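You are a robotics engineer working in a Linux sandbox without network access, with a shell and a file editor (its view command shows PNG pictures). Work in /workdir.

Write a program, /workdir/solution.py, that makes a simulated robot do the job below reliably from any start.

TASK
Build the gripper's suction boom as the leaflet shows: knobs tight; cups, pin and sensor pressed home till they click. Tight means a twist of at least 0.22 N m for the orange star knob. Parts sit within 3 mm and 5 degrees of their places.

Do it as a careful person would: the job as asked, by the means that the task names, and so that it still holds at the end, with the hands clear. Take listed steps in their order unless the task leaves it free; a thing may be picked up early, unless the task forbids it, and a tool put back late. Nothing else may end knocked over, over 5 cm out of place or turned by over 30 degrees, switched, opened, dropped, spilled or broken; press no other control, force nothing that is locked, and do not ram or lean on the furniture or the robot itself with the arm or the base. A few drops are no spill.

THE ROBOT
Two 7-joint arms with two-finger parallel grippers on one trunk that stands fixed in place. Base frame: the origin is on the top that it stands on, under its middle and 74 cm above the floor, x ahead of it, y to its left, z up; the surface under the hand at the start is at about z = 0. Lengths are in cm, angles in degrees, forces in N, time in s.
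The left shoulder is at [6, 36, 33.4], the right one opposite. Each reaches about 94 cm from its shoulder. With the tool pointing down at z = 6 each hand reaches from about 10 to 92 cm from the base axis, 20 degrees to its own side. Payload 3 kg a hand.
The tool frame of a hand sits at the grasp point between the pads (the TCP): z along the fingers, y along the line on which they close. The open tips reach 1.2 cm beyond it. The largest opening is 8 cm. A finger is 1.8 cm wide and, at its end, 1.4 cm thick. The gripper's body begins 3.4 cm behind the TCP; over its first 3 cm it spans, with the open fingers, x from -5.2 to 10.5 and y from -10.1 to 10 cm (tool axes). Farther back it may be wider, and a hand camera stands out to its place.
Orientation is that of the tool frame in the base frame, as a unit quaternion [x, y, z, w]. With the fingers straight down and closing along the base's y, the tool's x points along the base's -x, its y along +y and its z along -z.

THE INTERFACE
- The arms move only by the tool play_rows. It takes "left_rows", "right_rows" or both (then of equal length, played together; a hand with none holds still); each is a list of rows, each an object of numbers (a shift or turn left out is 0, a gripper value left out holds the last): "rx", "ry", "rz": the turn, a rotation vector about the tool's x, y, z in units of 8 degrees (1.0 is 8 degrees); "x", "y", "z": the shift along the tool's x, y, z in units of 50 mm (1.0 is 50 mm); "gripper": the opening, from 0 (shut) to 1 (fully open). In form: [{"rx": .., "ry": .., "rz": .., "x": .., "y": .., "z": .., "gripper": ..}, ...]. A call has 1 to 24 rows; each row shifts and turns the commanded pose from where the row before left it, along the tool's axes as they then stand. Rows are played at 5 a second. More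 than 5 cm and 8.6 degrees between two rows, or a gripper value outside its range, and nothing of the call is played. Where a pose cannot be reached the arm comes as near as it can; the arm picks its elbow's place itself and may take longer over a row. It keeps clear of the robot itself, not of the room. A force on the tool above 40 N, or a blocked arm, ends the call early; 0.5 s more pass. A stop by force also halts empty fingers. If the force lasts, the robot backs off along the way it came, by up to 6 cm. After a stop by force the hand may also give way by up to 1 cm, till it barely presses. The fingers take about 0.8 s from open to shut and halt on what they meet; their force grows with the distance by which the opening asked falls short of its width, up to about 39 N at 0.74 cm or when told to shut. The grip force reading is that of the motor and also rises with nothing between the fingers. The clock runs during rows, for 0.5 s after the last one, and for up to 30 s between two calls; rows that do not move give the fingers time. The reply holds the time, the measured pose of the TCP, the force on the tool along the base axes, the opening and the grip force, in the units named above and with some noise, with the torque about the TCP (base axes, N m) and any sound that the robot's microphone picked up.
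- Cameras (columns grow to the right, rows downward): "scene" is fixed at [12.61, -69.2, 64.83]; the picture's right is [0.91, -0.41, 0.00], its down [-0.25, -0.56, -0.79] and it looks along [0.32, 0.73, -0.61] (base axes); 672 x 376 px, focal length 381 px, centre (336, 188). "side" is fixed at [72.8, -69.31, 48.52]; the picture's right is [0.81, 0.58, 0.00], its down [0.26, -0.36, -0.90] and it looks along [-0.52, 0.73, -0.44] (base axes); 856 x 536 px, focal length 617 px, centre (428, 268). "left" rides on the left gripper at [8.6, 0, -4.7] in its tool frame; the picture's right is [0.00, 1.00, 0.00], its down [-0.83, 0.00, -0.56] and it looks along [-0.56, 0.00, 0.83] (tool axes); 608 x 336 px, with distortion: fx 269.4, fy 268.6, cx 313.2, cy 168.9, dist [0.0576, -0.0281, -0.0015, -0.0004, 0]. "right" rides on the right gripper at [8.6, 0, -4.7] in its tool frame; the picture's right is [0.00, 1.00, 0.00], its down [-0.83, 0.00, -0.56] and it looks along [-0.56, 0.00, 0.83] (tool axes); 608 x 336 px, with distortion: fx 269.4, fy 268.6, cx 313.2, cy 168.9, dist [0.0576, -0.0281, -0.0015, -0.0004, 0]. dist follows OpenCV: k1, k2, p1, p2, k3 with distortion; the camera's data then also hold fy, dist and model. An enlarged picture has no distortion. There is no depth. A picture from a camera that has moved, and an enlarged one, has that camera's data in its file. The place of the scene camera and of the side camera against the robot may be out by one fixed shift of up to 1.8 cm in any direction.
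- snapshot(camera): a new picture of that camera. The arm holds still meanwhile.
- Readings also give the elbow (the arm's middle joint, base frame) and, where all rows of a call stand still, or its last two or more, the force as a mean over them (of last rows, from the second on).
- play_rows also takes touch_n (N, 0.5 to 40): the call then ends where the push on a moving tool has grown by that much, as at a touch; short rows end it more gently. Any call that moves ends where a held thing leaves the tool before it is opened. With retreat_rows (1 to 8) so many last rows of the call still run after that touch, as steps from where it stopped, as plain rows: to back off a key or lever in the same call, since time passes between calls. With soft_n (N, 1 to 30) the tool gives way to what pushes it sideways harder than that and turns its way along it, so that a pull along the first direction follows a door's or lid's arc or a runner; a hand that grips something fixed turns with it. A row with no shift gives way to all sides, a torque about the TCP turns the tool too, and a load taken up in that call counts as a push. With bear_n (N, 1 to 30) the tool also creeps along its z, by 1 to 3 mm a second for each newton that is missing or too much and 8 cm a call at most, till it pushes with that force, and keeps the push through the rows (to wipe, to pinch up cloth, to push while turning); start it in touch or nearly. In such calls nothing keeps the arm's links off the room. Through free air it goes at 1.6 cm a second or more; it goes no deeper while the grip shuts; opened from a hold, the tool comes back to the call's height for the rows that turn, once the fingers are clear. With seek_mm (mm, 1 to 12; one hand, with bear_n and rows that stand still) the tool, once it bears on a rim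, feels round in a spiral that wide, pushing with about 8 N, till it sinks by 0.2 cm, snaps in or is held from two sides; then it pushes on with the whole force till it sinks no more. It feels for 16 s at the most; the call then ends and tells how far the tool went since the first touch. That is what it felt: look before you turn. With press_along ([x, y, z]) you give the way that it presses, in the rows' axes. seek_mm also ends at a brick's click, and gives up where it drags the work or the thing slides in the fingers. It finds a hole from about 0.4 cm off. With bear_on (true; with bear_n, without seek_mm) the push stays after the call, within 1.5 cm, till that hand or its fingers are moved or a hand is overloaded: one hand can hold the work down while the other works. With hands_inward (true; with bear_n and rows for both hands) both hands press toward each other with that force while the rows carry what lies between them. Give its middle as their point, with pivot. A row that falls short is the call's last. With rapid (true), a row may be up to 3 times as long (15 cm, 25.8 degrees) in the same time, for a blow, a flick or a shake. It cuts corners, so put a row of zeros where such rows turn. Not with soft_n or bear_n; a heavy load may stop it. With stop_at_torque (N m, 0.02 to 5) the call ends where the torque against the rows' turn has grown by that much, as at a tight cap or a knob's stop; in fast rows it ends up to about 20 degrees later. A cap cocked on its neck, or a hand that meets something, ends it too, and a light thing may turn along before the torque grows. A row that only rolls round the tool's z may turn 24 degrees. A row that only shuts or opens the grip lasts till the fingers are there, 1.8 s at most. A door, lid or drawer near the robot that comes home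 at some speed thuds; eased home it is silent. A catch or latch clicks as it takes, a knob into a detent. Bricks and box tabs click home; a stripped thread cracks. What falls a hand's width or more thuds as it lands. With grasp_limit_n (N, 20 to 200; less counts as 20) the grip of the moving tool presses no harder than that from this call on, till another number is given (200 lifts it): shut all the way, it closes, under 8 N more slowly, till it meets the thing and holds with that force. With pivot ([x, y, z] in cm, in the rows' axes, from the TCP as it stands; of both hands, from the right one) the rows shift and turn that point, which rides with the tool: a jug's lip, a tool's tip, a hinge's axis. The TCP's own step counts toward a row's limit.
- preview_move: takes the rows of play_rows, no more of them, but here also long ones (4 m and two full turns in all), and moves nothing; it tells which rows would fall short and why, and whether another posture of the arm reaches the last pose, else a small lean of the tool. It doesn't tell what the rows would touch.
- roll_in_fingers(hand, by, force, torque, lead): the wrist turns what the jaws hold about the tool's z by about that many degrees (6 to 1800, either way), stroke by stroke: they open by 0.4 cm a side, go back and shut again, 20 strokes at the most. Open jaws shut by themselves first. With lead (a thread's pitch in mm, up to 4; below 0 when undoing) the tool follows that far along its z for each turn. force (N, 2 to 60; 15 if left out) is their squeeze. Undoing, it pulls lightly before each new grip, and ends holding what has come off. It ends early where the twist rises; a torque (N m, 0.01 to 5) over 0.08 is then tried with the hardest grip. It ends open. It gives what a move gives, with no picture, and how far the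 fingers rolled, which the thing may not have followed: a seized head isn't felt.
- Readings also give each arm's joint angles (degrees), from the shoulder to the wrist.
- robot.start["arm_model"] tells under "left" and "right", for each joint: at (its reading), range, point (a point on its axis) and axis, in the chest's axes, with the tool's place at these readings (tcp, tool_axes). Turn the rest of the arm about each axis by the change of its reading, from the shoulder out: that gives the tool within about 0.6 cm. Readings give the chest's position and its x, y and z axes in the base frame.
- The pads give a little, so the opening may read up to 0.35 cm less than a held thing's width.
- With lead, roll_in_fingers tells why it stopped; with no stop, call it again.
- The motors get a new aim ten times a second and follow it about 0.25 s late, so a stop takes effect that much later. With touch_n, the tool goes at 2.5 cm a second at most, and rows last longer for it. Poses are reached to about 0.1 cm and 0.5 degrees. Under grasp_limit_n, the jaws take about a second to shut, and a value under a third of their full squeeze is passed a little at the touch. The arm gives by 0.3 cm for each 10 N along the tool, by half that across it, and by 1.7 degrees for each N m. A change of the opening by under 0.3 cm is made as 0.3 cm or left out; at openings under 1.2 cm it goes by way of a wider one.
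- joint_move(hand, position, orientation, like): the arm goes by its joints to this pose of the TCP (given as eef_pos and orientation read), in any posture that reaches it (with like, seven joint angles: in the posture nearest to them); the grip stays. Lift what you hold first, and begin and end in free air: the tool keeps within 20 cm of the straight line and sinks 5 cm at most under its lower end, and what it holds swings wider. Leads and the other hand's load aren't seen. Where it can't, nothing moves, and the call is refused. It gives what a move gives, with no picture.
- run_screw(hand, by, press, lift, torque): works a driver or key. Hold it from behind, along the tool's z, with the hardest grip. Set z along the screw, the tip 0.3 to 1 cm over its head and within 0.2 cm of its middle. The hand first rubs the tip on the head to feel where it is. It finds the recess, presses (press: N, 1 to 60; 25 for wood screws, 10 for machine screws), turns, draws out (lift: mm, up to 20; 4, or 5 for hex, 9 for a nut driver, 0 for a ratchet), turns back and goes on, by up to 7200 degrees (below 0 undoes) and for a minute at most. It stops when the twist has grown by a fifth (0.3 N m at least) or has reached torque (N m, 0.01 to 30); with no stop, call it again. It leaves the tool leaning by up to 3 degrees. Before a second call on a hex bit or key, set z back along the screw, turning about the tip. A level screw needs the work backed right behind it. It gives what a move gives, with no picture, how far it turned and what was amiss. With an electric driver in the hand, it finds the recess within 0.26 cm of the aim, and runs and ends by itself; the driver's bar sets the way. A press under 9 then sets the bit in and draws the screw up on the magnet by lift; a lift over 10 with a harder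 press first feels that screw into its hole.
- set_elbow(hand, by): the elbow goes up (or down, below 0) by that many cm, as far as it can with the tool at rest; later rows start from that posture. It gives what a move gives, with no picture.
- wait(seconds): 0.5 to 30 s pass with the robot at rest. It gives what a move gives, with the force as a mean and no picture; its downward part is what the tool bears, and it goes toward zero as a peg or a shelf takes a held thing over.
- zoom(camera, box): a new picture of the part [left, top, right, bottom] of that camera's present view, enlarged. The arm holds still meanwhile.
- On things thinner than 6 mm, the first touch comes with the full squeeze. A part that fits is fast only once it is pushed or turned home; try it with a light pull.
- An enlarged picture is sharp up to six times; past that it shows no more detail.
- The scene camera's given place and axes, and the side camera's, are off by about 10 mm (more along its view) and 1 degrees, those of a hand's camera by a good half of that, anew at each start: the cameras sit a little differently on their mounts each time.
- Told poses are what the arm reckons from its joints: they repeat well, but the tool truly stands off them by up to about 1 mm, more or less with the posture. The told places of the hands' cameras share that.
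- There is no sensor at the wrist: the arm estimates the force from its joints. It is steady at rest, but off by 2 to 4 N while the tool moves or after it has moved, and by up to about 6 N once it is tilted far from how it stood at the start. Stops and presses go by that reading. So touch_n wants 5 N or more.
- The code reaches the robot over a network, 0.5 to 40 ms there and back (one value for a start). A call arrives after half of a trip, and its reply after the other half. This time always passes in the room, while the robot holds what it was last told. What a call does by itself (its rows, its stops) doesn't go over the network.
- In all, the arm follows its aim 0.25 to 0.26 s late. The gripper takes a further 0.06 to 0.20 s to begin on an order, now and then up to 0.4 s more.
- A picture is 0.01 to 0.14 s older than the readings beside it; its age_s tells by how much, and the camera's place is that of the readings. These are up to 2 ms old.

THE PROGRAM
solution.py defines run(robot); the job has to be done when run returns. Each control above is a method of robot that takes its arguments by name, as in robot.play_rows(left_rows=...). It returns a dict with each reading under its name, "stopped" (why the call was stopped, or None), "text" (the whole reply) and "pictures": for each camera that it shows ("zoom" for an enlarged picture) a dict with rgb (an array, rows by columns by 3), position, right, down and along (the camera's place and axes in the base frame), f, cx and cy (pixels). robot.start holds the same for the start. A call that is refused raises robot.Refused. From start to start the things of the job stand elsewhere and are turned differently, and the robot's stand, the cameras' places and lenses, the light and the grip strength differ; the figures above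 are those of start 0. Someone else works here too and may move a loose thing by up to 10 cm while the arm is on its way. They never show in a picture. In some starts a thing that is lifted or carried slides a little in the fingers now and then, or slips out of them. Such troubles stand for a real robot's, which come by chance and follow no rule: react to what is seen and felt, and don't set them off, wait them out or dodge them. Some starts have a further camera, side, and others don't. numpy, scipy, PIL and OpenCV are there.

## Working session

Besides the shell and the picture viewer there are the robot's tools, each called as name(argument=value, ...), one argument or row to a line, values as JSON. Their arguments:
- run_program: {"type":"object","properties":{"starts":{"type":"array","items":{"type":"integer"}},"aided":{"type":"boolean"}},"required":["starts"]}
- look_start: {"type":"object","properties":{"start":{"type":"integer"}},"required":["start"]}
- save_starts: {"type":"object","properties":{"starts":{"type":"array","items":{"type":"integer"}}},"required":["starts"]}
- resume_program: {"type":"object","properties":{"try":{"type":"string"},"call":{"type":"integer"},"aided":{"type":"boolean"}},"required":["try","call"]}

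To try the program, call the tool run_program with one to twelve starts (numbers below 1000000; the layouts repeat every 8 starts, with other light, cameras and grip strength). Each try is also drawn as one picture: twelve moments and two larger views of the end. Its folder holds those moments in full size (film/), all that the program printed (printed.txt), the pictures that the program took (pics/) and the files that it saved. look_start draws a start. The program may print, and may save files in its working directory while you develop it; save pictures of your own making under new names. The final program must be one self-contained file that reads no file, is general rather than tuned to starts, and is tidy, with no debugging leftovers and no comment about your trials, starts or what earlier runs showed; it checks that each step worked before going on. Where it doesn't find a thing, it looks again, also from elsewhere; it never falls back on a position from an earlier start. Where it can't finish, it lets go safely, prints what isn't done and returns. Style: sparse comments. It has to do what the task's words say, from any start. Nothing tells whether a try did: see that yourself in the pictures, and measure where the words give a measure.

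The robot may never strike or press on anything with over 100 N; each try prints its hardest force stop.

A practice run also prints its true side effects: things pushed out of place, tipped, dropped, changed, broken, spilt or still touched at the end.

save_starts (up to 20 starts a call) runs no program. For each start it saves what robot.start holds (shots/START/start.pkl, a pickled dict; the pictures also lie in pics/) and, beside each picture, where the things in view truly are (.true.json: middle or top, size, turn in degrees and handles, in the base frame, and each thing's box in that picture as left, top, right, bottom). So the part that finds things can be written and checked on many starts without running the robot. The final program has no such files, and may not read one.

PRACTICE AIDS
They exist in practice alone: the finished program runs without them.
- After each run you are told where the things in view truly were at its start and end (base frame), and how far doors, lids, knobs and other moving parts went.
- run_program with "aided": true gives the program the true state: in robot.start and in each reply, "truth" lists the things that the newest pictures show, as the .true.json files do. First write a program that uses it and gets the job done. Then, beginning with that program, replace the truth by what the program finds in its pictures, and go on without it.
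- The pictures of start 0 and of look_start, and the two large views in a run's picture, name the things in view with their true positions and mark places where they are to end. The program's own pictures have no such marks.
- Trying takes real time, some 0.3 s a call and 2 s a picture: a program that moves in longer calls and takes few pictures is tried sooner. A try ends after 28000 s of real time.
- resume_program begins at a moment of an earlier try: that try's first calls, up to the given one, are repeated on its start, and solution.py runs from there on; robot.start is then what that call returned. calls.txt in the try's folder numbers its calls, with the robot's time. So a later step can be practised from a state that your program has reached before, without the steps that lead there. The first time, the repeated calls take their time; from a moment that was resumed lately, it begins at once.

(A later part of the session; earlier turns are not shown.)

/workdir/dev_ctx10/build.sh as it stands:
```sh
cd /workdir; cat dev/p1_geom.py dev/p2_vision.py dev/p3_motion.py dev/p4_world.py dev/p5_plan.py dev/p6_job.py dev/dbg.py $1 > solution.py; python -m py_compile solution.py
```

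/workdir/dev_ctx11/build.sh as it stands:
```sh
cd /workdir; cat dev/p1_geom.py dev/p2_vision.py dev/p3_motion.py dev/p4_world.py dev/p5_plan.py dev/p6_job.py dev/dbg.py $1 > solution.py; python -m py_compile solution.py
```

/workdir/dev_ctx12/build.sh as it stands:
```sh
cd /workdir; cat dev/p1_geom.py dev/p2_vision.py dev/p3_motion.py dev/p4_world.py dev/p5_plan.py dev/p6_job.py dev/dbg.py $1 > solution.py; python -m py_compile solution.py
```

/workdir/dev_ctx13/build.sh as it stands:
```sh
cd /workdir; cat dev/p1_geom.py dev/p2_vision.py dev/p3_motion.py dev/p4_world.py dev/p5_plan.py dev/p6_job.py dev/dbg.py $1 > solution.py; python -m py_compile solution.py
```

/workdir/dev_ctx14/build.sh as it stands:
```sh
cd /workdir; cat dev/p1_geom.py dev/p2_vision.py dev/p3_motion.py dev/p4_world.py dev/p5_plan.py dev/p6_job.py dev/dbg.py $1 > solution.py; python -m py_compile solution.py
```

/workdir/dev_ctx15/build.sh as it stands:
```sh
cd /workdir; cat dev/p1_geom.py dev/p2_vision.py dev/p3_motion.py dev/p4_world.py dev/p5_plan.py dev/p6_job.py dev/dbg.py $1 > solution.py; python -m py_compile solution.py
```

run_program(
  starts=[106,107,108,109,110,111,112,113,114,115,116,117],
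)

```text
start 106: the program ran to its end; ended at 1814 s after 1162 calls; force stops 0; side effects: none; picture: runs/056_start106/film.png
truly, at the start (base frame, cm): black cup arm middle [29.2, 33.1, 3.7], turned -96.0 degrees; yellow stem spring middle [50.0, 24.2, 1.7], turned -117.0 degrees; black cup arm middle [24.5, 40.8, 3.7], turned -93.0 degrees; yellow stem spring middle [48.2, 33.0, 1.7], turned -63.0 degrees; black cup arm middle [34.3, 49.0, 3.7], turned -103.0 degrees; yellow stem spring middle [47.5, 42.1, 1.7], turned -62.0 degrees; red locator block middle [28.7, -28.5, 1.5], turned -85.0 degrees; blue bellows cup middle [43.0, -19.0, 2.9], turned -90.0 degrees; blue bellows cup middle [43.0, -27.0, 2.9], turned -90.0 degrees; blue bellows cup middle [43.0, -35.0, 2.9], turned -90.0 degrees; tall locating pin middle [26.0, -37.0, 5.6], turned -90.0 degrees; orange-tipped sensor middle [32.0, -37.0, 4.6], turned -90.0 degrees; orange star knob middle [36.7, 9.4, 1.2], turned -123.0 degrees; orange star knob middle [44.0, 12.4, 1.2], turned -106.0 degrees; orange star knob middle [38.8, 0.7, 1.2], turned -110.0 degrees; orange star knob middle [36.6, -7.3, 1.2], turned -126.0 degrees
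truly, at the end (base frame, cm): black cup arm middle [27.7, -2.5, 8.9], turned 90.0 degrees; yellow stem spring middle [35.1, -13.6, 9.9], turned 138.0 degrees; black cup arm middle [32.3, -13.5, 8.9], turned -91.0 degrees; yellow stem spring middle [35.1, 19.5, 9.9], turned -64.0 degrees; black cup arm middle [32.3, 19.5, 8.9], turned -90.0 degrees; yellow stem spring middle [25.1, -2.5, 9.9], turned -167.0 degrees; red locator block middle [30.0, 8.5, 6.7], turned -90.0 degrees; blue bellows cup middle [35.0, -13.6, 13.7], turned -136.0 degrees; blue bellows cup middle [25.0, -2.5, 13.7], turned -75.0 degrees; blue bellows cup middle [35.0, 19.5, 13.7], turned -30.0 degrees; tall locating pin middle [25.0, 8.6, 12.2], turned -75.0 degrees; orange-tipped sensor middle [35.0, 8.5, 11.2], turned 16.0 degrees; orange star knob middle [30.0, 19.5, 9.4], turned 152.0 degrees; orange star knob middle [30.0, 8.5, 9.4], turned -30.0 degrees; orange star knob middle [30.0, -13.5, 9.4], turned -165.0 degrees; orange star knob middle [30.0, -2.5, 9.4], turned -164.0 degrees
The boom is built.

start 107: the program ran to its end; ended at 3320 s after 3678 calls; force stops 4, the hardest at 62 N; side effects: none; picture: runs/056_start107/film.png
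truly, at the start (base frame, cm): black cup arm middle [30.3, 40.5, 3.7], turned -93.0 degrees; yellow stem spring middle [46.1, 37.7, 1.7], turned -50.0 degrees; black cup arm middle [25.5, 50.2, 3.7], turned -94.0 degrees; yellow stem spring middle [34.1, 46.9, 1.7], turned -63.0 degrees; black cup arm middle [31.4, 58.1, 3.7], turned -64.0 degrees; yellow stem spring middle [40.6, 54.6, 1.7], turned -107.0 degrees; red locator block middle [15.3, -15.1, 1.5], turned -105.0 degrees; blue bellows cup middle [43.0, -9.0, 2.9], turned -90.0 degrees; blue bellows cup middle [43.0, -17.0, 2.9], turned -90.0 degrees; blue bellows cup middle [43.0, -25.0, 2.9], turned -90.0 degrees; tall locating pin middle [26.0, -27.0, 5.6], turned -90.0 degrees; orange-tipped sensor middle [32.0, -27.0, 4.6], turned -90.0 degrees; orange star knob middle [35.3, 24.3, 1.2], turned -90.0 degrees; orange star knob middle [42.4, 26.4, 1.2], turned -52.0 degrees; orange star knob middle [45.8, 20.2, 1.2], turned -69.0 degrees; orange star knob middle [46.4, 10.3, 1.2], turned -108.0 degrees
truly, at the end (base frame, cm): black cup arm middle [32.3, -3.5, 8.9], turned -90.0 degrees; yellow stem spring middle [25.1, 7.4, 9.9], turned -156.0 degrees; black cup arm middle [27.7, 7.5, 8.9], turned 90.0 degrees; yellow stem spring middle [35.0, -3.5, 9.9], turned 146.0 degrees; black cup arm middle [32.3, 29.6, 8.9], turned -90.0 degrees; yellow stem spring middle [35.0, 29.5, 9.9], turned -138.0 degrees; red locator block middle [30.0, 18.6, 6.7], turned -90.0 degrees; blue bellows cup middle [35.0, -3.5, 13.7], turned -135.0 degrees; blue bellows cup middle [25.0, 7.5, 13.7], turned -105.0 degrees; blue bellows cup middle [35.0, 29.6, 13.7], turned -72.0 degrees; tall locating pin middle [25.0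, 18.5, 12.2], turned -33.0 degrees; orange-tipped sensor middle [35.0, 18.6, 11.2], turned -86.0 degrees; orange star knob middle [30.0, 18.5, 9.4], turned -143.0 degrees; orange star knob middle [30.0, 7.5, 9.4], turned -106.0 degrees; orange star knob middle [30.0, 29.5, 9.4], turned 80.0 degrees; orange star knob middle [30.0, -3.5, 9.4], turned 142.0 degrees
The boom is built.

start 108: the program ran to its end; ended at 2245 s after 1405 calls; force stops 0; side effects: none; picture: runs/056_start108/film.png
truly, at the start (base frame, cm): black cup arm middle [25.9, 38.2, 3.7], turned -96.0 degrees; yellow stem spring middle [42.8, 29.1, 1.7], turned -74.0 degrees; black cup arm middle [29.2, 44.0, 3.7], turned -90.0 degrees; yellow stem spring middle [35.6, 35.2, 1.7], turned -80.0 degrees; black cup arm middle [19.2, 49.9, 3.7], turned -97.0 degrees; yellow stem spring middle [40.9, 38.5, 1.7], turned -127.0 degrees; red locator block middle [26.1, -22.2, 1.5], turned -111.0 degrees; blue bellows cup middle [43.0, -14.0, 2.9], turned -90.0 degrees; blue bellows cup middle [43.0, -22.0, 2.9], turned -90.0 degrees; blue bellows cup middle [43.0, -30.0, 2.9], turned -90.0 degrees; tall locating pin middle [26.0, -32.0, 5.6], turned -90.0 degrees; orange-tipped sensor middle [32.0, -32.0, 4.6], turned -90.0 degrees; orange star knob middle [38.1, 16.6, 1.2], turned -110.0 degrees; orange star knob middle [38.8, 5.2, 1.2], turned -73.0 degrees; orange star knob middle [41.2, 22.8, 1.2], turned -118.0 degrees; orange star knob middle [33.9, -1.9, 1.2], turned -117.0 degrees
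truly, at the end (base frame, cm): black cup arm middle [27.7, 2.4, 8.9], turned 90.0 degrees; yellow stem spring middle [25.1, 2.3, 9.9], turned 166.0 degrees; black cup arm middle [32.3, 24.5, 8.9], turned -91.0 degrees; yellow stem spring middle [35.0, -8.5, 9.9], turned -110.0 degrees; black cup arm middle [32.3, -8.5, 8.9], turned -90.0 degrees; yellow stem spring middle [35.0, 24.4, 9.9], turned -143.0 degrees; red locator block middle [30.0, 13.5, 6.7], turned -90.0 degrees; blue bellows cup middle [35.0, -8.5, 13.7], turned -135.0 degrees; blue bellows cup middle [25.0, 2.4, 13.7], turned -75.0 degrees; blue bellows cup middle [35.0, 24.5, 13.7], turned -44.0 degrees; tall locating pin middle [25.1, 13.5, 12.2], turned -179.0 degrees; orange-tipped sensor middle [35.0, 13.5, 11.2], turned -1.0 degrees; orange star knob middle [30.0, 2.5, 9.4], turned -93.0 degrees; orange star knob middle [30.0, -8.5, 9.4], turned -153.0 degrees; orange star knob middle [30.0, 13.5, 9.4], turned -32.0 degrees; orange star knob middle [30.0, 24.5, 9.4], turned -92.0 degrees
The boom is built.

start 109: the program ran to its end; ended at 1967 s after 1198 calls; force stops 0; side effects: none; picture: runs/056_start109/film.png
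truly, at the start (base frame, cm): black cup arm middle [17.7, 21.8, 3.7], turned -59.0 degrees; yellow stem spring middle [39.2, 21.0, 1.7], turned -70.0 degrees; black cup arm middle [30.6, 22.5, 3.7], turned -90.0 degrees; yellow stem spring middle [45.6, 18.6, 1.7], turned -88.0 degrees; black cup arm middle [35.7, 40.3, 3.7], turned -96.0 degrees; yellow stem spring middle [32.1, 34.8, 1.7], turned -59.0 degrees; red locator block middle [28.1, -38.5, 1.5], turned -96.0 degrees; blue bellows cup middle [43.0, -29.0, 2.9], turned -90.0 degrees; blue bellows cup middle [43.0, -37.0, 2.9], turned -90.0 degrees; blue bellows cup middle [43.0, -45.0, 2.9], turned -90.0 degrees; tall locating pin middle [26.0, -47.0, 5.6], turned -90.0 degrees; orange-tipped sensor middle [32.0, -47.0, 4.6], turned -90.0 degrees; orange star knob middle [41.5, 12.4, 1.2], turned -113.0 degrees; orange star knob middle [37.1, -4.5, 1.2], turned -93.0 degrees; orange star knob middle [43.2, 2.2, 1.2], turned -56.0 degrees; orange star knob middle [43.5, -9.5, 1.2], turned -110.0 degrees
truly, at the end (base frame, cm): black cup arm middle [32.3, -23.5, 8.9], turned -90.0 degrees; yellow stem spring middle [35.0, 9.5, 9.9], turned -24.0 degrees; black cup arm middle [27.7, -12.5, 8.9], turned 90.0 degrees; yellow stem spring middle [25.0, -12.5, 9.9], turned 166.0 degrees; black cup arm middle [32.3, 9.5, 8.9], turned -90.0 degrees; yellow stem spring middle [35.1, -23.5, 9.9], turned 153.0 degrees; red locator block middle [30.0, -1.5, 6.7], turned -90.0 degrees; blue bellows cup middle [35.0, -23.5, 13.7], turned -76.0 degrees; blue bellows cup middle [25.0, -12.5, 13.7], turned -45.0 degrees; blue bellows cup middle [35.0, 9.5, 13.7], turned -30.0 degrees; tall locating pin middle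 [25.0, -1.4, 12.2], turned 15.0 degrees; orange-tipped sensor middle [35.0, -1.5, 11.2], turned 14.0 degrees; orange star knob middle [30.0, -23.5, 9.4], turned 84.0 degrees; orange star knob middle [30.0, -1.5, 9.4], turned -19.0 degrees; orange star knob middle [30.0, -12.5, 9.4], turned -96.0 degrees; orange star knob middle [30.0, 9.5, 9.4], turned -156.0 degrees
The boom is built.

start 110: the program ran to its end; ended at 1985 s after 1206 calls; force stops 0; side effects: none; picture: runs/056_start110/film.png
truly, at the start (base frame, cm): black cup arm middle [17.4, 19.3, 3.7], turned -123.0 degrees; yellow stem spring middle [43.0, 18.6, 1.7], turned -92.0 degrees; black cup arm middle [30.5, 23.6, 3.7], turned -68.0 degrees; yellow stem spring middle [46.7, 27.1, 1.7], turned -101.0 degrees; black cup arm middle [31.8, 34.4, 3.7], turned -79.0 degrees; yellow stem spring middle [51.8, 28.9, 1.7], turned -115.0 degrees; red locator block middle [32.3, -33.4, 1.5], turned -88.0 degrees; blue bellows cup middle [43.0, -29.0, 2.9], turned -90.0 degrees; blue bellows cup middle [43.0, -37.0, 2.9], turned -90.0 degrees; blue bellows cup middle [43.0, -45.0, 2.9], turned -90.0 degrees; tall locating pin middle [26.0, -47.0, 5.6], turned -90.0 degrees; orange-tipped sensor middle [32.0, -47.0, 4.6], turned -90.0 degrees; orange star knob middle [34.1, -3.4, 1.2], turned -84.0 degrees; orange star knob middle [42.3, 6.7, 1.2], turned -87.0 degrees; orange star knob middle [39.9, -6.1, 1.2], turned -92.0 degrees; orange star knob middle [45.7, -5.9, 1.2], turned -115.0 degrees
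truly, at the end (base frame, cm): black cup arm middle [32.3, -23.5, 8.9], turned -90.0 degrees; yellow stem spring middle [35.0, -23.5, 9.9], turned -122.0 degrees; black cup arm middle [32.3, 9.6, 8.9], turned -90.0 degrees; yellow stem spring middle [25.0, -12.5, 9.9], turned -178.0 degrees; black cup arm middle [27.7, -12.5, 8.9], turned 90.0 degrees; yellow stem spring middle [34.9, 9.6, 9.9], turned -129.0 degrees; red locator block middle [30.0, -1.4, 6.7], turned -90.0 degrees; blue bellows cup middle [35.0, -23.5, 13.7], turned -78.0 degrees; blue bellows cup middle [25.0, -12.5, 13.7], turned -40.0 degrees; blue bellows cup middle [35.0, 9.6, 13.7], turned -30.0 degrees; tall locating pin middle [25.0, -1.4, 12.2], turned 15.0 degrees; orange-tipped sensor middle [35.0, -1.4, 11.2], turned 14.0 degrees; orange star knob middle [30.0, 9.5, 9.4], turned -92.0 degrees; orange star knob middle [30.0, -12.5, 9.4], turned -142.0 degrees; orange star knob middle [30.0, -23.5, 9.4], turned -92.0 degrees; orange star knob middle [30.0, -1.5, 9.4], turned -17.0 degrees
The boom is built.

start 111: the program ran to its end; ended at 1979 s after 1253 calls; force stops 0; side effects: none; picture: runs/056_start111/film.png
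truly, at the start (base frame, cm): black cup arm middle [21.7, 30.0, 3.7], turned -91.0 degrees; yellow stem spring middle [38.8, 27.3, 1.7], turned -87.0 degrees; black cup arm middle [25.1, 39.1, 3.7], turned -93.0 degrees; yellow stem spring middle [49.7, 36.0, 1.7], turned -117.0 degrees; black cup arm middle [31.6, 46.8, 3.7], turned -64.0 degrees; yellow stem spring middle [47.1, 30.5, 1.7], turned -76.0 degrees; red locator block middle [28.5, -27.2, 1.5], turned -68.0 degrees; blue bellows cup middle [43.0, -19.0, 2.9], turned -90.0 degrees; blue bellows cup middle [43.0, -27.0, 2.9], turned -90.0 degrees; blue bellows cup middle [43.0, -35.0, 2.9], turned -90.0 degrees; tall locating pin middle [26.0, -37.0, 5.6], turned -90.0 degrees; orange-tipped sensor middle [32.0, -37.0, 4.6], turned -90.0 degrees; orange star knob middle [42.2, 22.7, 1.2], turned -82.0 degrees; orange star knob middle [33.6, 14.2, 1.2], turned -71.0 degrees; orange star knob middle [36.4, 7.8, 1.2], turned -97.0 degrees; orange star knob middle [36.8, -7.4, 1.2], turned -116.0 degrees
truly, at the end (base frame, cm): black cup arm middle [32.3, -13.5, 8.9], turned -90.0 degrees; yellow stem spring middle [35.1, -13.6, 9.9], turned -103.0 degrees; black cup arm middle [27.7, -2.5, 8.9], turned 90.0 degrees; yellow stem spring middle [35.0, 19.5, 9.9], turned -117.0 degrees; black cup arm middle [32.3, 19.5, 8.9], turned -90.0 degrees; yellow stem spring middle [25.0, -2.5, 9.9], turned -151.0 degrees; red locator block middle [30.0, 8.6, 6.7], turned -91.0 degrees; blue bellows cup middle [35.0, -13.5, 13.7], turned -135.0 degrees; blue bellows cup middle [25.0, -2.5, 13.7], turned -75.0 degrees; blue bellows cup middle [35.0, 19.5, 13.7], turned -30.0 degrees; tall locating pin middle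 [25.0, 8.7, 12.2], turned -76.0 degrees; orange-tipped sensor middle [35.0, 8.5, 11.2], turned 15.0 degrees; orange star knob middle [30.0, -13.5, 9.4], turned 87.0 degrees; orange star knob middle [30.0, -2.5, 9.4], turned 145.0 degrees; orange star knob middle [30.0, 19.5, 9.4], turned 147.0 degrees; orange star knob middle [30.0, 8.5, 9.4], turned -95.0 degrees
The boom is built.

start 112: the program ran to its end; ended at 2412 s after 1569 calls; force stops 0; side effects: none; picture: runs/056_start112/film.png
truly, at the start (base frame, cm): black cup arm middle [29.5, 30.5, 3.7], turned -88.0 degrees; yellow stem spring middle [41.3, 29.7, 1.7], turned -90.0 degrees; black cup arm middle [29.9, 38.3, 3.7], turned -87.0 degrees; yellow stem spring middle [40.6, 36.3, 1.7], turned -73.0 degrees; black cup arm middle [40.3, 50.4, 3.7], turned -60.0 degrees; yellow stem spring middle [44.6, 39.7, 1.7], turned -78.0 degrees; red locator block middle [26.0, -28.3, 1.5], turned -91.0 degrees; blue bellows cup middle [43.0, -19.0, 2.9], turned -90.0 degrees; blue bellows cup middle [43.0, -27.0, 2.9], turned -90.0 degrees; blue bellows cup middle [43.0, -35.0, 2.9], turned -90.0 degrees; tall locating pin middle [26.0, -37.0, 5.6], turned -90.0 degrees; orange-tipped sensor middle [32.0, -37.0, 4.6], turned -90.0 degrees; orange star knob middle [45.7, 20.9, 1.2], turned -68.0 degrees; orange star knob middle [38.1, -1.1, 1.2], turned -70.0 degrees; orange star knob middle [38.9, 16.4, 1.2], turned -90.0 degrees; orange star knob middle [47.0, 9.4, 1.2], turned -112.0 degrees
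truly, at the end (base frame, cm): black cup arm middle [32.3, -13.5, 8.9], turned -90.0 degrees; yellow stem spring middle [35.0, -13.5, 9.9], turned -120.0 degrees; black cup arm middle [27.7, -2.6, 8.9], turned 90.0 degrees; yellow stem spring middle [25.1, -2.6, 9.9], turned -162.0 degrees; black cup arm middle [32.3, 19.5, 8.9], turned -91.0 degrees; yellow stem spring middle [35.0, 19.5, 9.9], turned -109.0 degrees; red locator block middle [30.0, 8.4, 6.7], turned -90.0 degrees; blue bellows cup middle [35.0, -13.5, 13.7], turned -135.0 degrees; blue bellows cup middle [25.0, -2.6, 13.7], turned -75.0 degrees; blue bellows cup middle [35.0, 19.5, 13.7], turned -20.0 degrees; tall locating pin middle [25.0, 8.4, 12.2], turned -98.0 degrees; orange-tipped sensor middle [35.0, 8.4, 11.2], turned 17.0 degrees; orange star knob middle [30.0, -2.5, 9.4], turned -39.0 degrees; orange star knob middle [30.0, 19.5, 9.4], turned -98.0 degrees; orange star knob middle [30.0, 8.5, 9.4], turned -158.0 degrees; orange star knob middle [30.0, -13.5, 9.4], turned 76.0 degrees
The boom is built.

start 113: the program ran to its end; ended at 3087 s after 1939 calls; force stops 0; side effects: none; picture: runs/056_start113/film.png
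truly, at the start (base frame, cm): black cup arm middle [26.8, 48.5, 3.7], turned -79.0 degrees; yellow stem spring middle [35.2, 40.4, 1.7], turned -66.0 degrees; black cup arm middle [12.0, 51.4, 3.7], turned -98.0 degrees; yellow stem spring middle [35.3, 46.1, 1.7], turned -71.0 degrees; black cup arm middle [20.0, 60.2, 3.7], turned -61.0 degrees; yellow stem spring middle [35.6, 60.6, 1.7], turned -94.0 degrees; red locator block middle [24.0, -10.5, 1.5], turned -114.0 degrees; blue bellows cup middle [38.0, -4.0, 2.9], turned -90.0 degrees; blue bellows cup middle [38.0, -12.0, 2.9], turned -90.0 degrees; blue bellows cup middle [38.0, -20.0, 2.9], turned -90.0 degrees; tall locating pin middle [21.0, -22.0, 5.6], turned -90.0 degrees; orange-tipped sensor middle [27.0, -22.0, 4.6], turned -90.0 degrees; orange star knob middle [39.1, 33.3, 1.2], turned -100.0 degrees; orange star knob middle [29.1, 15.1, 1.2], turned -127.0 degrees; orange star knob middle [32.4, 31.9, 1.2], turned -70.0 degrees; orange star knob middle [32.4, 5.7, 1.2], turned -121.0 degrees
truly, at the end (base frame, cm): black cup arm middle [22.7, 12.5, 8.9], turned 89.0 degrees; yellow stem spring middle [30.1, 1.6, 9.9], turned 160.0 degrees; black cup arm middle [27.3, 1.5, 8.9], turned -90.0 degrees; yellow stem spring middle [20.0, 12.5, 9.9], turned -131.0 degrees; black cup arm middle [27.3, 34.5, 8.9], turned -90.0 degrees; yellow stem spring middle [30.0, 34.5, 9.9], turned -125.0 degrees; red locator block middle [25.0, 23.5, 6.7], turned -90.0 degrees; blue bellows cup middle [30.0, 1.5, 13.7], turned -120.0 degrees; blue bellows cup middle [20.0, 12.5, 13.7], turned -54.0 degrees; blue bellows cup middle [30.0, 34.5, 13.7], turned -45.0 degrees; tall locating pin middle [20.1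, 23.5, 12.2], turned -134.0 degrees; orange-tipped sensor middle [30.0, 23.6, 11.2], turned 98.0 degrees; orange star knob middle [25.0, 1.5, 9.4], turned 31.0 degrees; orange star knob middle [25.0, 34.5, 9.4], turned 161.0 degrees; orange star knob middle [25.0, 12.5, 9.4], turned -35.0 degrees; orange star knob middle [25.0, 23.5, 9.4], turned 101.0 degrees
The boom is built.

start 114: the program ran to its end; ended at 1849 s after 1168 calls; force stops 0; side effects: none; picture: runs/056_start114/film.png
truly, at the start (base frame, cm): black cup arm middle [29.2, 33.1, 3.7], turned -96.0 degrees; yellow stem spring middle [50.0, 24.2, 1.7], turned -117.0 degrees; black cup arm middle [24.5, 40.8, 3.7], turned -93.0 degrees; yellow stem spring middle [48.2, 33.0, 1.7], turned -63.0 degrees; black cup arm middle [34.3, 49.0, 3.7], turned -103.0 degrees; yellow stem spring middle [47.5, 42.1, 1.7], turned -62.0 degrees; red locator block middle [28.7, -28.5, 1.5], turned -85.0 degrees; blue bellows cup middle [43.0, -19.0, 2.9], turned -90.0 degrees; blue bellows cup middle [43.0, -27.0, 2.9], turned -90.0 degrees; blue bellows cup middle [43.0, -35.0, 2.9], turned -90.0 degrees; tall locating pin middle [26.0, -37.0, 5.6], turned -90.0 degrees; orange-tipped sensor middle [32.0, -37.0, 4.6], turned -90.0 degrees; orange star knob middle [36.7, 9.4, 1.2], turned -123.0 degrees; orange star knob middle [44.0, 12.4, 1.2], turned -106.0 degrees; orange star knob middle [38.8, 0.7, 1.2], turned -110.0 degrees; orange star knob middle [36.6, -7.3, 1.2], turned -126.0 degrees
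truly, at the end (base frame, cm): black cup arm middle [27.7, -2.6, 8.9], turned 90.0 degrees; yellow stem spring middle [35.1, -13.5, 9.9], turned 138.0 degrees; black cup arm middle [32.3, -13.5, 8.9], turned -90.0 degrees; yellow stem spring middle [35.1, 19.5, 9.9], turned -63.0 degrees; black cup arm middle [32.3, 19.5, 8.9], turned -90.0 degrees; yellow stem spring middle [25.0, -2.6, 9.9], turned -166.0 degrees; red locator block middle [30.0, 8.5, 6.7], turned -90.0 degrees; blue bellows cup middle [35.0, -13.5, 13.7], turned -135.0 degrees; blue bellows cup middle [25.0, -2.6, 13.7], turned -75.0 degrees; blue bellows cup middle [35.0, 19.5, 13.7], turned -30.0 degrees; tall locating pin middle [24.9, 8.5, 12.2], turned -76.0 degrees; orange-tipped sensor middle [35.0, 8.5, 11.2], turned 16.0 degrees; orange star knob middle [30.0, 19.5, 9.4], turned 143.0 degrees; orange star knob middle [30.0, 8.5, 9.4], turned -38.0 degrees; orange star knob middle [30.0, -13.5, 9.4], turned -161.0 degrees; orange star knob middle [30.0, -2.5, 9.4], turned -171.0 degrees
The boom is built.

start 115: the program ran to its end; ended at 2076 s after 1325 calls; force stops 0; side effects: none; picture: runs/056_start115/film.png
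truly, at the start (base frame, cm): black cup arm middle [30.3, 40.5, 3.7], turned -93.0 degrees; yellow stem spring middle [46.1, 37.7, 1.7], turned -50.0 degrees; black cup arm middle [25.5, 50.2, 3.7], turned -94.0 degrees; yellow stem spring middle [34.1, 46.9, 1.7], turned -63.0 degrees; black cup arm middle [31.4, 58.1, 3.7], turned -64.0 degrees; yellow stem spring middle [40.6, 54.6, 1.7], turned -107.0 degrees; red locator block middle [15.3, -15.1, 1.5], turned -105.0 degrees; blue bellows cup middle [43.0, -9.0, 2.9], turned -90.0 degrees; blue bellows cup middle [43.0, -17.0, 2.9], turned -90.0 degrees; blue bellows cup middle [43.0, -25.0, 2.9], turned -90.0 degrees; tall locating pin middle [26.0, -27.0, 5.6], turned -90.0 degrees; orange-tipped sensor middle [32.0, -27.0, 4.6], turned -90.0 degrees; orange star knob middle [35.3, 24.3, 1.2], turned -90.0 degrees; orange star knob middle [42.4, 26.4, 1.2], turned -52.0 degrees; orange star knob middle [45.8, 20.2, 1.2], turned -69.0 degrees; orange star knob middle [46.4, 10.3, 1.2], turned -108.0 degrees
truly, at the end (base frame, cm): black cup arm middle [32.3, -3.4, 8.9], turned -90.0 degrees; yellow stem spring middle [24.9, 7.5, 9.9], turned -155.0 degrees; black cup arm middle [27.7, 7.4, 8.9], turned 90.0 degrees; yellow stem spring middle [35.1, -3.4, 9.9], turned 86.0 degrees; black cup arm middle [32.3, 29.6, 8.9], turned -90.0 degrees; yellow stem spring middle [35.0, 29.5, 9.9], turned -138.0 degrees; red locator block middle [30.0, 18.5, 6.7], turned -90.0 degrees; blue bellows cup middle [35.0, -3.4, 13.7], turned -135.0 degrees; blue bellows cup middle [25.0, 7.4, 13.7], turned -105.0 degrees; blue bellows cup middle [35.0, 29.6, 13.7], turned -75.0 degrees; tall locating pin middle [25.1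, 18.6, 12.2], turned -119.0 degrees; orange-tipped sensor middle [35.0, 18.5, 11.2], turned -15.0 degrees; orange star knob middle [30.0, 18.5, 9.4], turned -139.0 degrees; orange star knob middle [30.0, -3.5, 9.4], turned -92.0 degrees; orange star knob middle [30.0, 7.5, 9.4], turned 85.0 degrees; orange star knob middle [30.0, 29.5, 9.4], turned 26.0 degrees
The boom is built.

start 116: the program ran to its end; ended at 2036 s after 1253 calls; force stops 0; side effects: none; picture: runs/056_start116/film.png
truly, at the start (base frame, cm): black cup arm middle [25.9, 38.2, 3.7], turned -96.0 degrees; yellow stem spring middle [42.8, 29.1, 1.7], turned -74.0 degrees; black cup arm middle [29.3, 44.0, 3.7], turned -90.0 degrees; yellow stem spring middle [35.7, 35.2, 1.7], turned -80.0 degrees; black cup arm middle [19.3, 49.9, 3.7], turned -97.0 degrees; yellow stem spring middle [40.9, 38.5, 1.7], turned -127.0 degrees; red locator block middle [26.1, -22.2, 1.5], turned -111.0 degrees; blue bellows cup middle [43.0, -14.0, 2.9], turned -90.0 degrees; blue bellows cup middle [43.0, -22.0, 2.9], turned -90.0 degrees; blue bellows cup middle [43.0, -30.0, 2.9], turned -90.0 degrees; tall locating pin middle [26.0, -32.0, 5.6], turned -90.0 degrees; orange-tipped sensor middle [32.0, -32.0, 4.6], turned -90.0 degrees; orange star knob middle [38.1, 16.6, 1.2], turned -110.0 degrees; orange star knob middle [38.8, 5.2, 1.2], turned -73.0 degrees; orange star knob middle [41.2, 22.8, 1.2], turned -118.0 degrees; orange star knob middle [33.9, -1.9, 1.2], turned -117.0 degrees
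truly, at the end (base frame, cm): black cup arm middle [27.7, 2.5, 8.9], turned 90.0 degrees; yellow stem spring middle [25.0, 2.5, 9.9], turned 165.0 degrees; black cup arm middle [32.3, 24.5, 8.9], turned -90.0 degrees; yellow stem spring middle [35.1, -8.5, 9.9], turned -110.0 degrees; black cup arm middle [32.3, -8.5, 8.9], turned -90.0 degrees; yellow stem spring middle [35.0, 24.5, 9.9], turned -144.0 degrees; red locator block middle [30.0, 13.5, 6.7], turned -90.0 degrees; blue bellows cup middle [35.0, -8.5, 13.7], turned -135.0 degrees; blue bellows cup middle [25.0, 2.5, 13.7], turned -75.0 degrees; blue bellows cup middle [35.0, 24.5, 13.7], turned -45.0 degrees; tall locating pin middle [25.1, 13.5, 12.3], turned -165.0 degrees; orange-tipped sensor middle [35.0, 13.5, 11.2], turned -15.0 degrees; orange star knob middle [30.0, 2.5, 9.4], turned -53.0 degrees; orange star knob middle [30.0, -8.5, 9.4], turned -156.0 degrees; orange star knob middle [30.0, 13.5, 9.4], turned -36.0 degrees; orange star knob middle [30.0, 24.5, 9.4], turned -156.0 degrees
The boom is built.

start 117: the program ran to its end; ended at 888 s after 556 calls; force stops 0; side effects: none; picture: runs/056_start117/film.png
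truly, at the start (base frame, cm): black cup arm middle [17.7, 21.8, 3.7], turned -59.0 degrees; yellow stem spring middle [39.2, 21.0, 1.7], turned -70.0 degrees; black cup arm middle [30.6, 22.5, 3.7], turned -90.0 degrees; yellow stem spring middle [45.6, 18.6, 1.7], turned -88.0 degrees; black cup arm middle [35.7, 40.3, 3.7], turned -96.0 degrees; yellow stem spring middle [32.1, 34.8, 1.7], turned -59.0 degrees; red locator block middle [28.1, -38.5, 1.5], turned -96.0 degrees; blue bellows cup middle [43.0, -29.0, 2.9], turned -90.0 degrees; blue bellows cup middle [43.0, -37.0, 2.9], turned -90.0 degrees; blue bellows cup middle [43.0, -45.0, 2.9], turned -90.0 degrees; tall locating pin middle [26.0, -47.0, 5.6], turned -90.0 degrees; orange-tipped sensor middle [32.0, -47.0, 4.6], turned -90.0 degrees; orange star knob middle [41.5, 12.4, 1.2], turned -113.0 degrees; orange star knob middle [37.1, -4.5, 1.2], turned -93.0 degrees; orange star knob middle [43.2, 2.2, 1.2], turned -56.0 degrees; orange star knob middle [43.5, -9.4, 1.2], turned -110.0 degrees
truly, at the end (base frame, cm): black cup arm middle [32.3, -23.5, 8.9], turned -90.0 degrees; yellow stem spring middle [39.2, 21.0, 1.7], turned -70.0 degrees; black cup arm middle [27.7, -12.4, 8.9], turned 90.0 degrees; yellow stem spring middle [45.6, 18.6, 1.7], turned -88.0 degrees; black cup arm middle [32.3, 9.5, 8.9], turned -90.0 degrees; yellow stem spring middle [32.1, 34.8, 1.7], turned -59.0 degrees; red locator block middle [30.7, -38.1, 1.5], turned -96.0 degrees; blue bellows cup middle [43.0, -29.0, 2.9], turned -90.0 degrees; blue bellows cup middle [43.0, -37.0, 2.9], turned -90.0 degrees; blue bellows cup middle [43.0, -45.0, 2.9], turned -90.0 degrees; tall locating pin middle [26.0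, -47.0, 5.6], turned -90.0 degrees; orange-tipped sensor middle [32.0, -47.0, 4.6], turned -90.0 degrees; orange star knob middle [41.5, 12.4, 1.2], turned -113.0 degrees; orange star knob middle [18.0, 7.0, 1.2], turned -110.0 degrees; orange star knob middle [43.2, 2.2, 1.2], turned -56.0 degrees; orange star knob middle [43.5, -9.4, 1.2], turned -110.0 degrees
Stopped: the block could not be brought to stud 2
Not done: the block at stud 2 is not mounted; the knob at stud 1 is not mounted; the knob at stud 2 is not mounted; the knob at stud 3 is not mounted; the knob at stud 4 is not mounted; the spring at stud 1 is not mounted; the spring at stud 3 is not mounted; the spring at stud 4 is not mounted; the cup at stud 1 is not mounted; the cup at stud 3 is not mounted; the cup at stud 4 is not mounted; the sensor at stud 2 is not mounted; the pin at stud 2 is not mounted
```

```bash
cd /workdir && ls runs/056_start117 runs/056_start117/pics | head -20; wc -l runs/056_start117/calls.txt; head -c 600 runs/056_start117/calls.txt; echo; cat runs/056_start117/printed.txt | cut -c1-200
```

```text
runs/056_start117:
calls.txt
film
film.png
pics
printed.txt
solution.py

runs/056_start117/pics:
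000_left.json
000_left.png
000_right.json
000_right.png
000_scene.json
000_scene.png
000_side.json
000_side.png
006_zoom.json
006_zoom.png
009_zoom.json
556 runs/056_start117/calls.txt
1 0.4 s preview_move
2 4.5 s play_rows
3 4.6 s preview_move
4 9.2 s play_rows
5 9.2 s zoom
6 9.2 s preview_move
7 11.0 s play_rows
8 11.0 s zoom
9 11.0 s preview_move
10 14.6 s play_rows
11 14.6 s zoom
12 14.7 s preview_move
13 16.2 s play_rows
14 16.2 s zoom
15 16.2 s preview_move
16 20.0 s play_rows
17 20.0 s preview_move
18 23.4 s play_rows
19 23.4 s zoom
20 23.4 s preview_move
21 25.2 s play_rows
22 25.2 s zoom
23 25.2 s preview_move
24 28.8 s play_rows
25 28.8 s zoom
26 28.8 s preview_move
27 30.4 s play_rows
28 30.4 s zoom
29 36.1 s preview_move
30 39.4 s play_rows
31 39.5 s zoom
32 39.5
Stopped: the block could not be brought to stud 2
Not done: the block at stud 2 is not mounted; the knob at stud 1 is not mounted; the knob at stud 2 is not mounted; the knob at stud 3 is not mounted; the knob at stud 4 is not mounted; the spring at 
```

View /workdir/runs/056_start117/film.png

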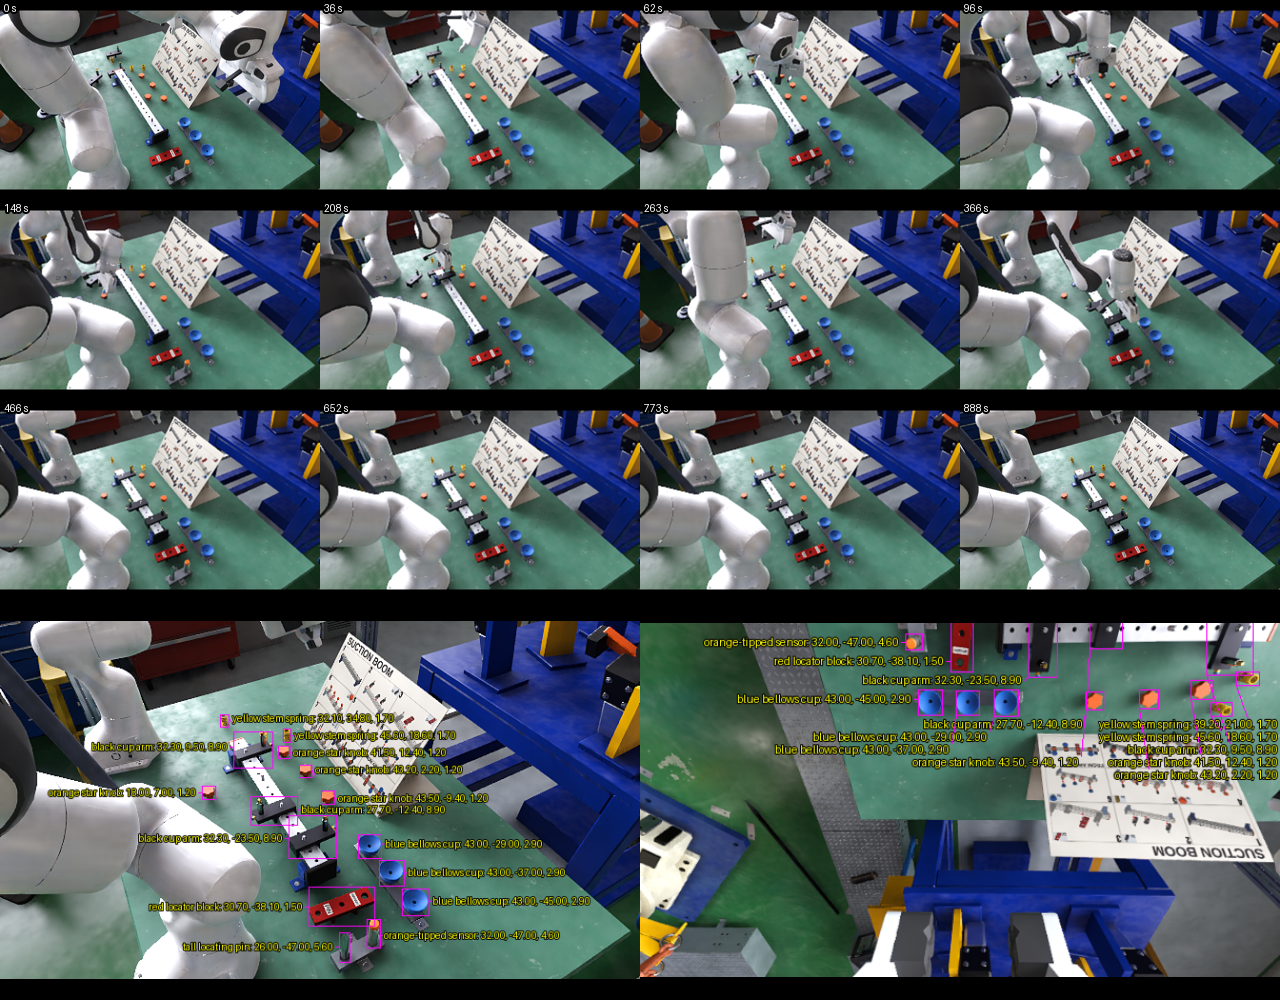

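```bash
cd /workdir && sh dev/build.sh; awk '{print $4}' runs/056_start117/calls.txt | tail -n 260 | uniq -c | tr '\n' ' ' | cut -c1-1500; echo; sed -n '300,556p' runs/056_start117/calls.txt | awk 'NR%12==0' | tr '\n' ';'
```

```text
     28 preview_move       3 play_rows       2 zoom      17 preview_move       2 joint_move       2 play_rows       1 zoom       5 play_rows       5 joint_move       1 preview_move       1 play_rows       2 zoom       9 joint_move       1 preview_move       2 play_rows     176 preview_move       1 play_rows       1 preview_move       1 play_rows 

311 375.6 s preview_move;323 375.9 s preview_move;335 392.5 s preview_move;347 394.4 s joint_move;359 418.2 s joint_move;371 441.2 s joint_move;383 475.0 s preview_move;395 500.9 s preview_move;407 530.6 s preview_move;419 561.2 s preview_move;431 592.5 s preview_move;443 622.1 s preview_move;455 652.3 s preview_move;467 683.6 s preview_move;479 714.3 s preview_move;491 744.1 s preview_move;503 773.5 s preview_move;515 804.3 s preview_move;527 834.5 s preview_move;539 865.3 s preview_move;551 885.9 s preview_move;
```

run_program(
  starts=[117,107],
)

```text
start 117: the program ran to its end; ended at 917 s after 559 calls; force stops 0; side effects: none; picture: runs/057_start117/film.png
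truly, at the start (base frame, cm): black cup arm middle [17.7, 21.8, 3.7], turned -59.0 degrees; yellow stem spring middle [39.2, 21.0, 1.7], turned -70.0 degrees; black cup arm middle [30.6, 22.5, 3.7], turned -90.0 degrees; yellow stem spring middle [45.6, 18.6, 1.7], turned -88.0 degrees; black cup arm middle [35.7, 40.3, 3.7], turned -96.0 degrees; yellow stem spring middle [32.1, 34.8, 1.7], turned -59.0 degrees; red locator block middle [28.1, -38.5, 1.5], turned -96.0 degrees; blue bellows cup middle [43.0, -29.0, 2.9], turned -90.0 degrees; blue bellows cup middle [43.0, -37.0, 2.9], turned -90.0 degrees; blue bellows cup middle [43.0, -45.0, 2.9], turned -90.0 degrees; tall locating pin middle [26.0, -47.0, 5.6], turned -90.0 degrees; orange-tipped sensor middle [32.0, -47.0, 4.6], turned -90.0 degrees; orange star knob middle [41.5, 12.4, 1.2], turned -113.0 degrees; orange star knob middle [37.1, -4.5, 1.2], turned -93.0 degrees; orange star knob middle [43.2, 2.2, 1.2], turned -56.0 degrees; orange star knob middle [43.5, -9.4, 1.2], turned -110.0 degrees
truly, at the end (base frame, cm): black cup arm middle [32.3, -23.5, 8.9], turned -90.0 degrees; yellow stem spring middle [39.2, 21.0, 1.7], turned -70.0 degrees; black cup arm middle [27.7, -12.5, 8.9], turned 90.0 degrees; yellow stem spring middle [45.6, 18.6, 1.7], turned -88.0 degrees; black cup arm middle [32.3, 9.5, 8.9], turned -90.0 degrees; yellow stem spring middle [32.1, 34.8, 1.7], turned -59.0 degrees; red locator block middle [30.8, -38.1, 1.5], turned -96.0 degrees; blue bellows cup middle [43.0, -29.0, 2.9], turned -90.0 degrees; blue bellows cup middle [43.0, -37.0, 2.9], turned -90.0 degrees; blue bellows cup middle [43.0, -45.0, 2.9], turned -90.0 degrees; tall locating pin middle [26.0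, -47.0, 5.6], turned -90.0 degrees; orange-tipped sensor middle [32.0, -47.0, 4.6], turned -90.0 degrees; orange star knob middle [41.5, 12.4, 1.2], turned -113.0 degrees; orange star knob middle [17.8, 7.0, 1.2], turned -102.0 degrees; orange star knob middle [43.2, 2.2, 1.2], turned -56.0 degrees; orange star knob middle [43.5, -9.4, 1.2], turned -110.0 degrees
Stopped: the block could not be brought to stud 2
Not done: the block at stud 2 is not mounted; the knob at stud 1 is not mounted; the knob at stud 2 is not mounted; the knob at stud 3 is not mounted; the knob at stud 4 is not mounted; the spring at stud 1 is not mounted; the spring at stud 3 is not mounted; the spring at stud 4 is not mounted; the cup at stud 1 is not mounted; the cup at stud 3 is not mounted; the cup at stud 4 is not mounted; the sensor at stud 2 is not mounted; the pin at stud 2 is not mounted

start 107: the program ran to its end; ended at 2999 s after 3415 calls; force stops 0; side effects: none; picture: runs/057_start107/film.png
truly, at the start (base frame, cm): black cup arm middle [30.3, 40.5, 3.7], turned -93.0 degrees; yellow stem spring middle [46.1, 37.7, 1.7], turned -50.0 degrees; black cup arm middle [25.5, 50.2, 3.7], turned -94.0 degrees; yellow stem spring middle [34.1, 46.9, 1.7], turned -63.0 degrees; black cup arm middle [31.4, 58.1, 3.7], turned -64.0 degrees; yellow stem spring middle [40.6, 54.6, 1.7], turned -107.0 degrees; red locator block middle [15.3, -15.1, 1.5], turned -105.0 degrees; blue bellows cup middle [43.0, -9.0, 2.9], turned -90.0 degrees; blue bellows cup middle [43.0, -17.0, 2.9], turned -90.0 degrees; blue bellows cup middle [43.0, -25.0, 2.9], turned -90.0 degrees; tall locating pin middle [26.0, -27.0, 5.6], turned -90.0 degrees; orange-tipped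 sensor middle [32.0, -27.0, 4.6], turned -90.0 degrees; orange star knob middle [35.3, 24.3, 1.2], turned -90.0 degrees; orange star knob middle [42.4, 26.4, 1.2], turned -52.0 degrees; orange star knob middle [45.8, 20.2, 1.2], turned -69.0 degrees; orange star knob middle [46.4, 10.3, 1.2], turned -108.0 degrees
truly, at the end (base frame, cm): black cup arm middle [32.3, -3.5, 8.9], turned -90.0 degrees; yellow stem spring middle [35.1, 29.5, 9.9], turned -53.0 degrees; black cup arm middle [27.7, 7.5, 8.9], turned 90.0 degrees; yellow stem spring middle [35.0, -3.5, 9.9], turned 146.0 degrees; black cup arm middle [32.3, 29.6, 8.9], turned -90.0 degrees; yellow stem spring middle [25.0, 7.5, 9.9], turned -144.0 degrees; red locator block middle [30.0, 18.5, 6.7], turned -90.0 degrees; blue bellows cup middle [35.0, -3.5, 13.7], turned -135.0 degrees; blue bellows cup middle [25.0, 7.5, 13.7], turned -105.0 degrees; blue bellows cup middle [35.0, 29.6, 13.7], turned -73.0 degrees; tall locating pin middle [25.0, 18.5, 12.2], turned -120.0 degrees; orange-tipped sensor middle [35.0, 18.5, 11.2], turned -15.0 degrees; orange star knob middle [30.0, 18.5, 9.4], turned -143.0 degrees; orange star knob middle [30.0, -3.5, 9.4], turned -94.0 degrees; orange star knob middle [30.0, 7.5, 9.4], turned 89.0 degrees; orange star knob middle [30.0, 29.5, 9.4], turned 23.0 degrees
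The boom is built.
```

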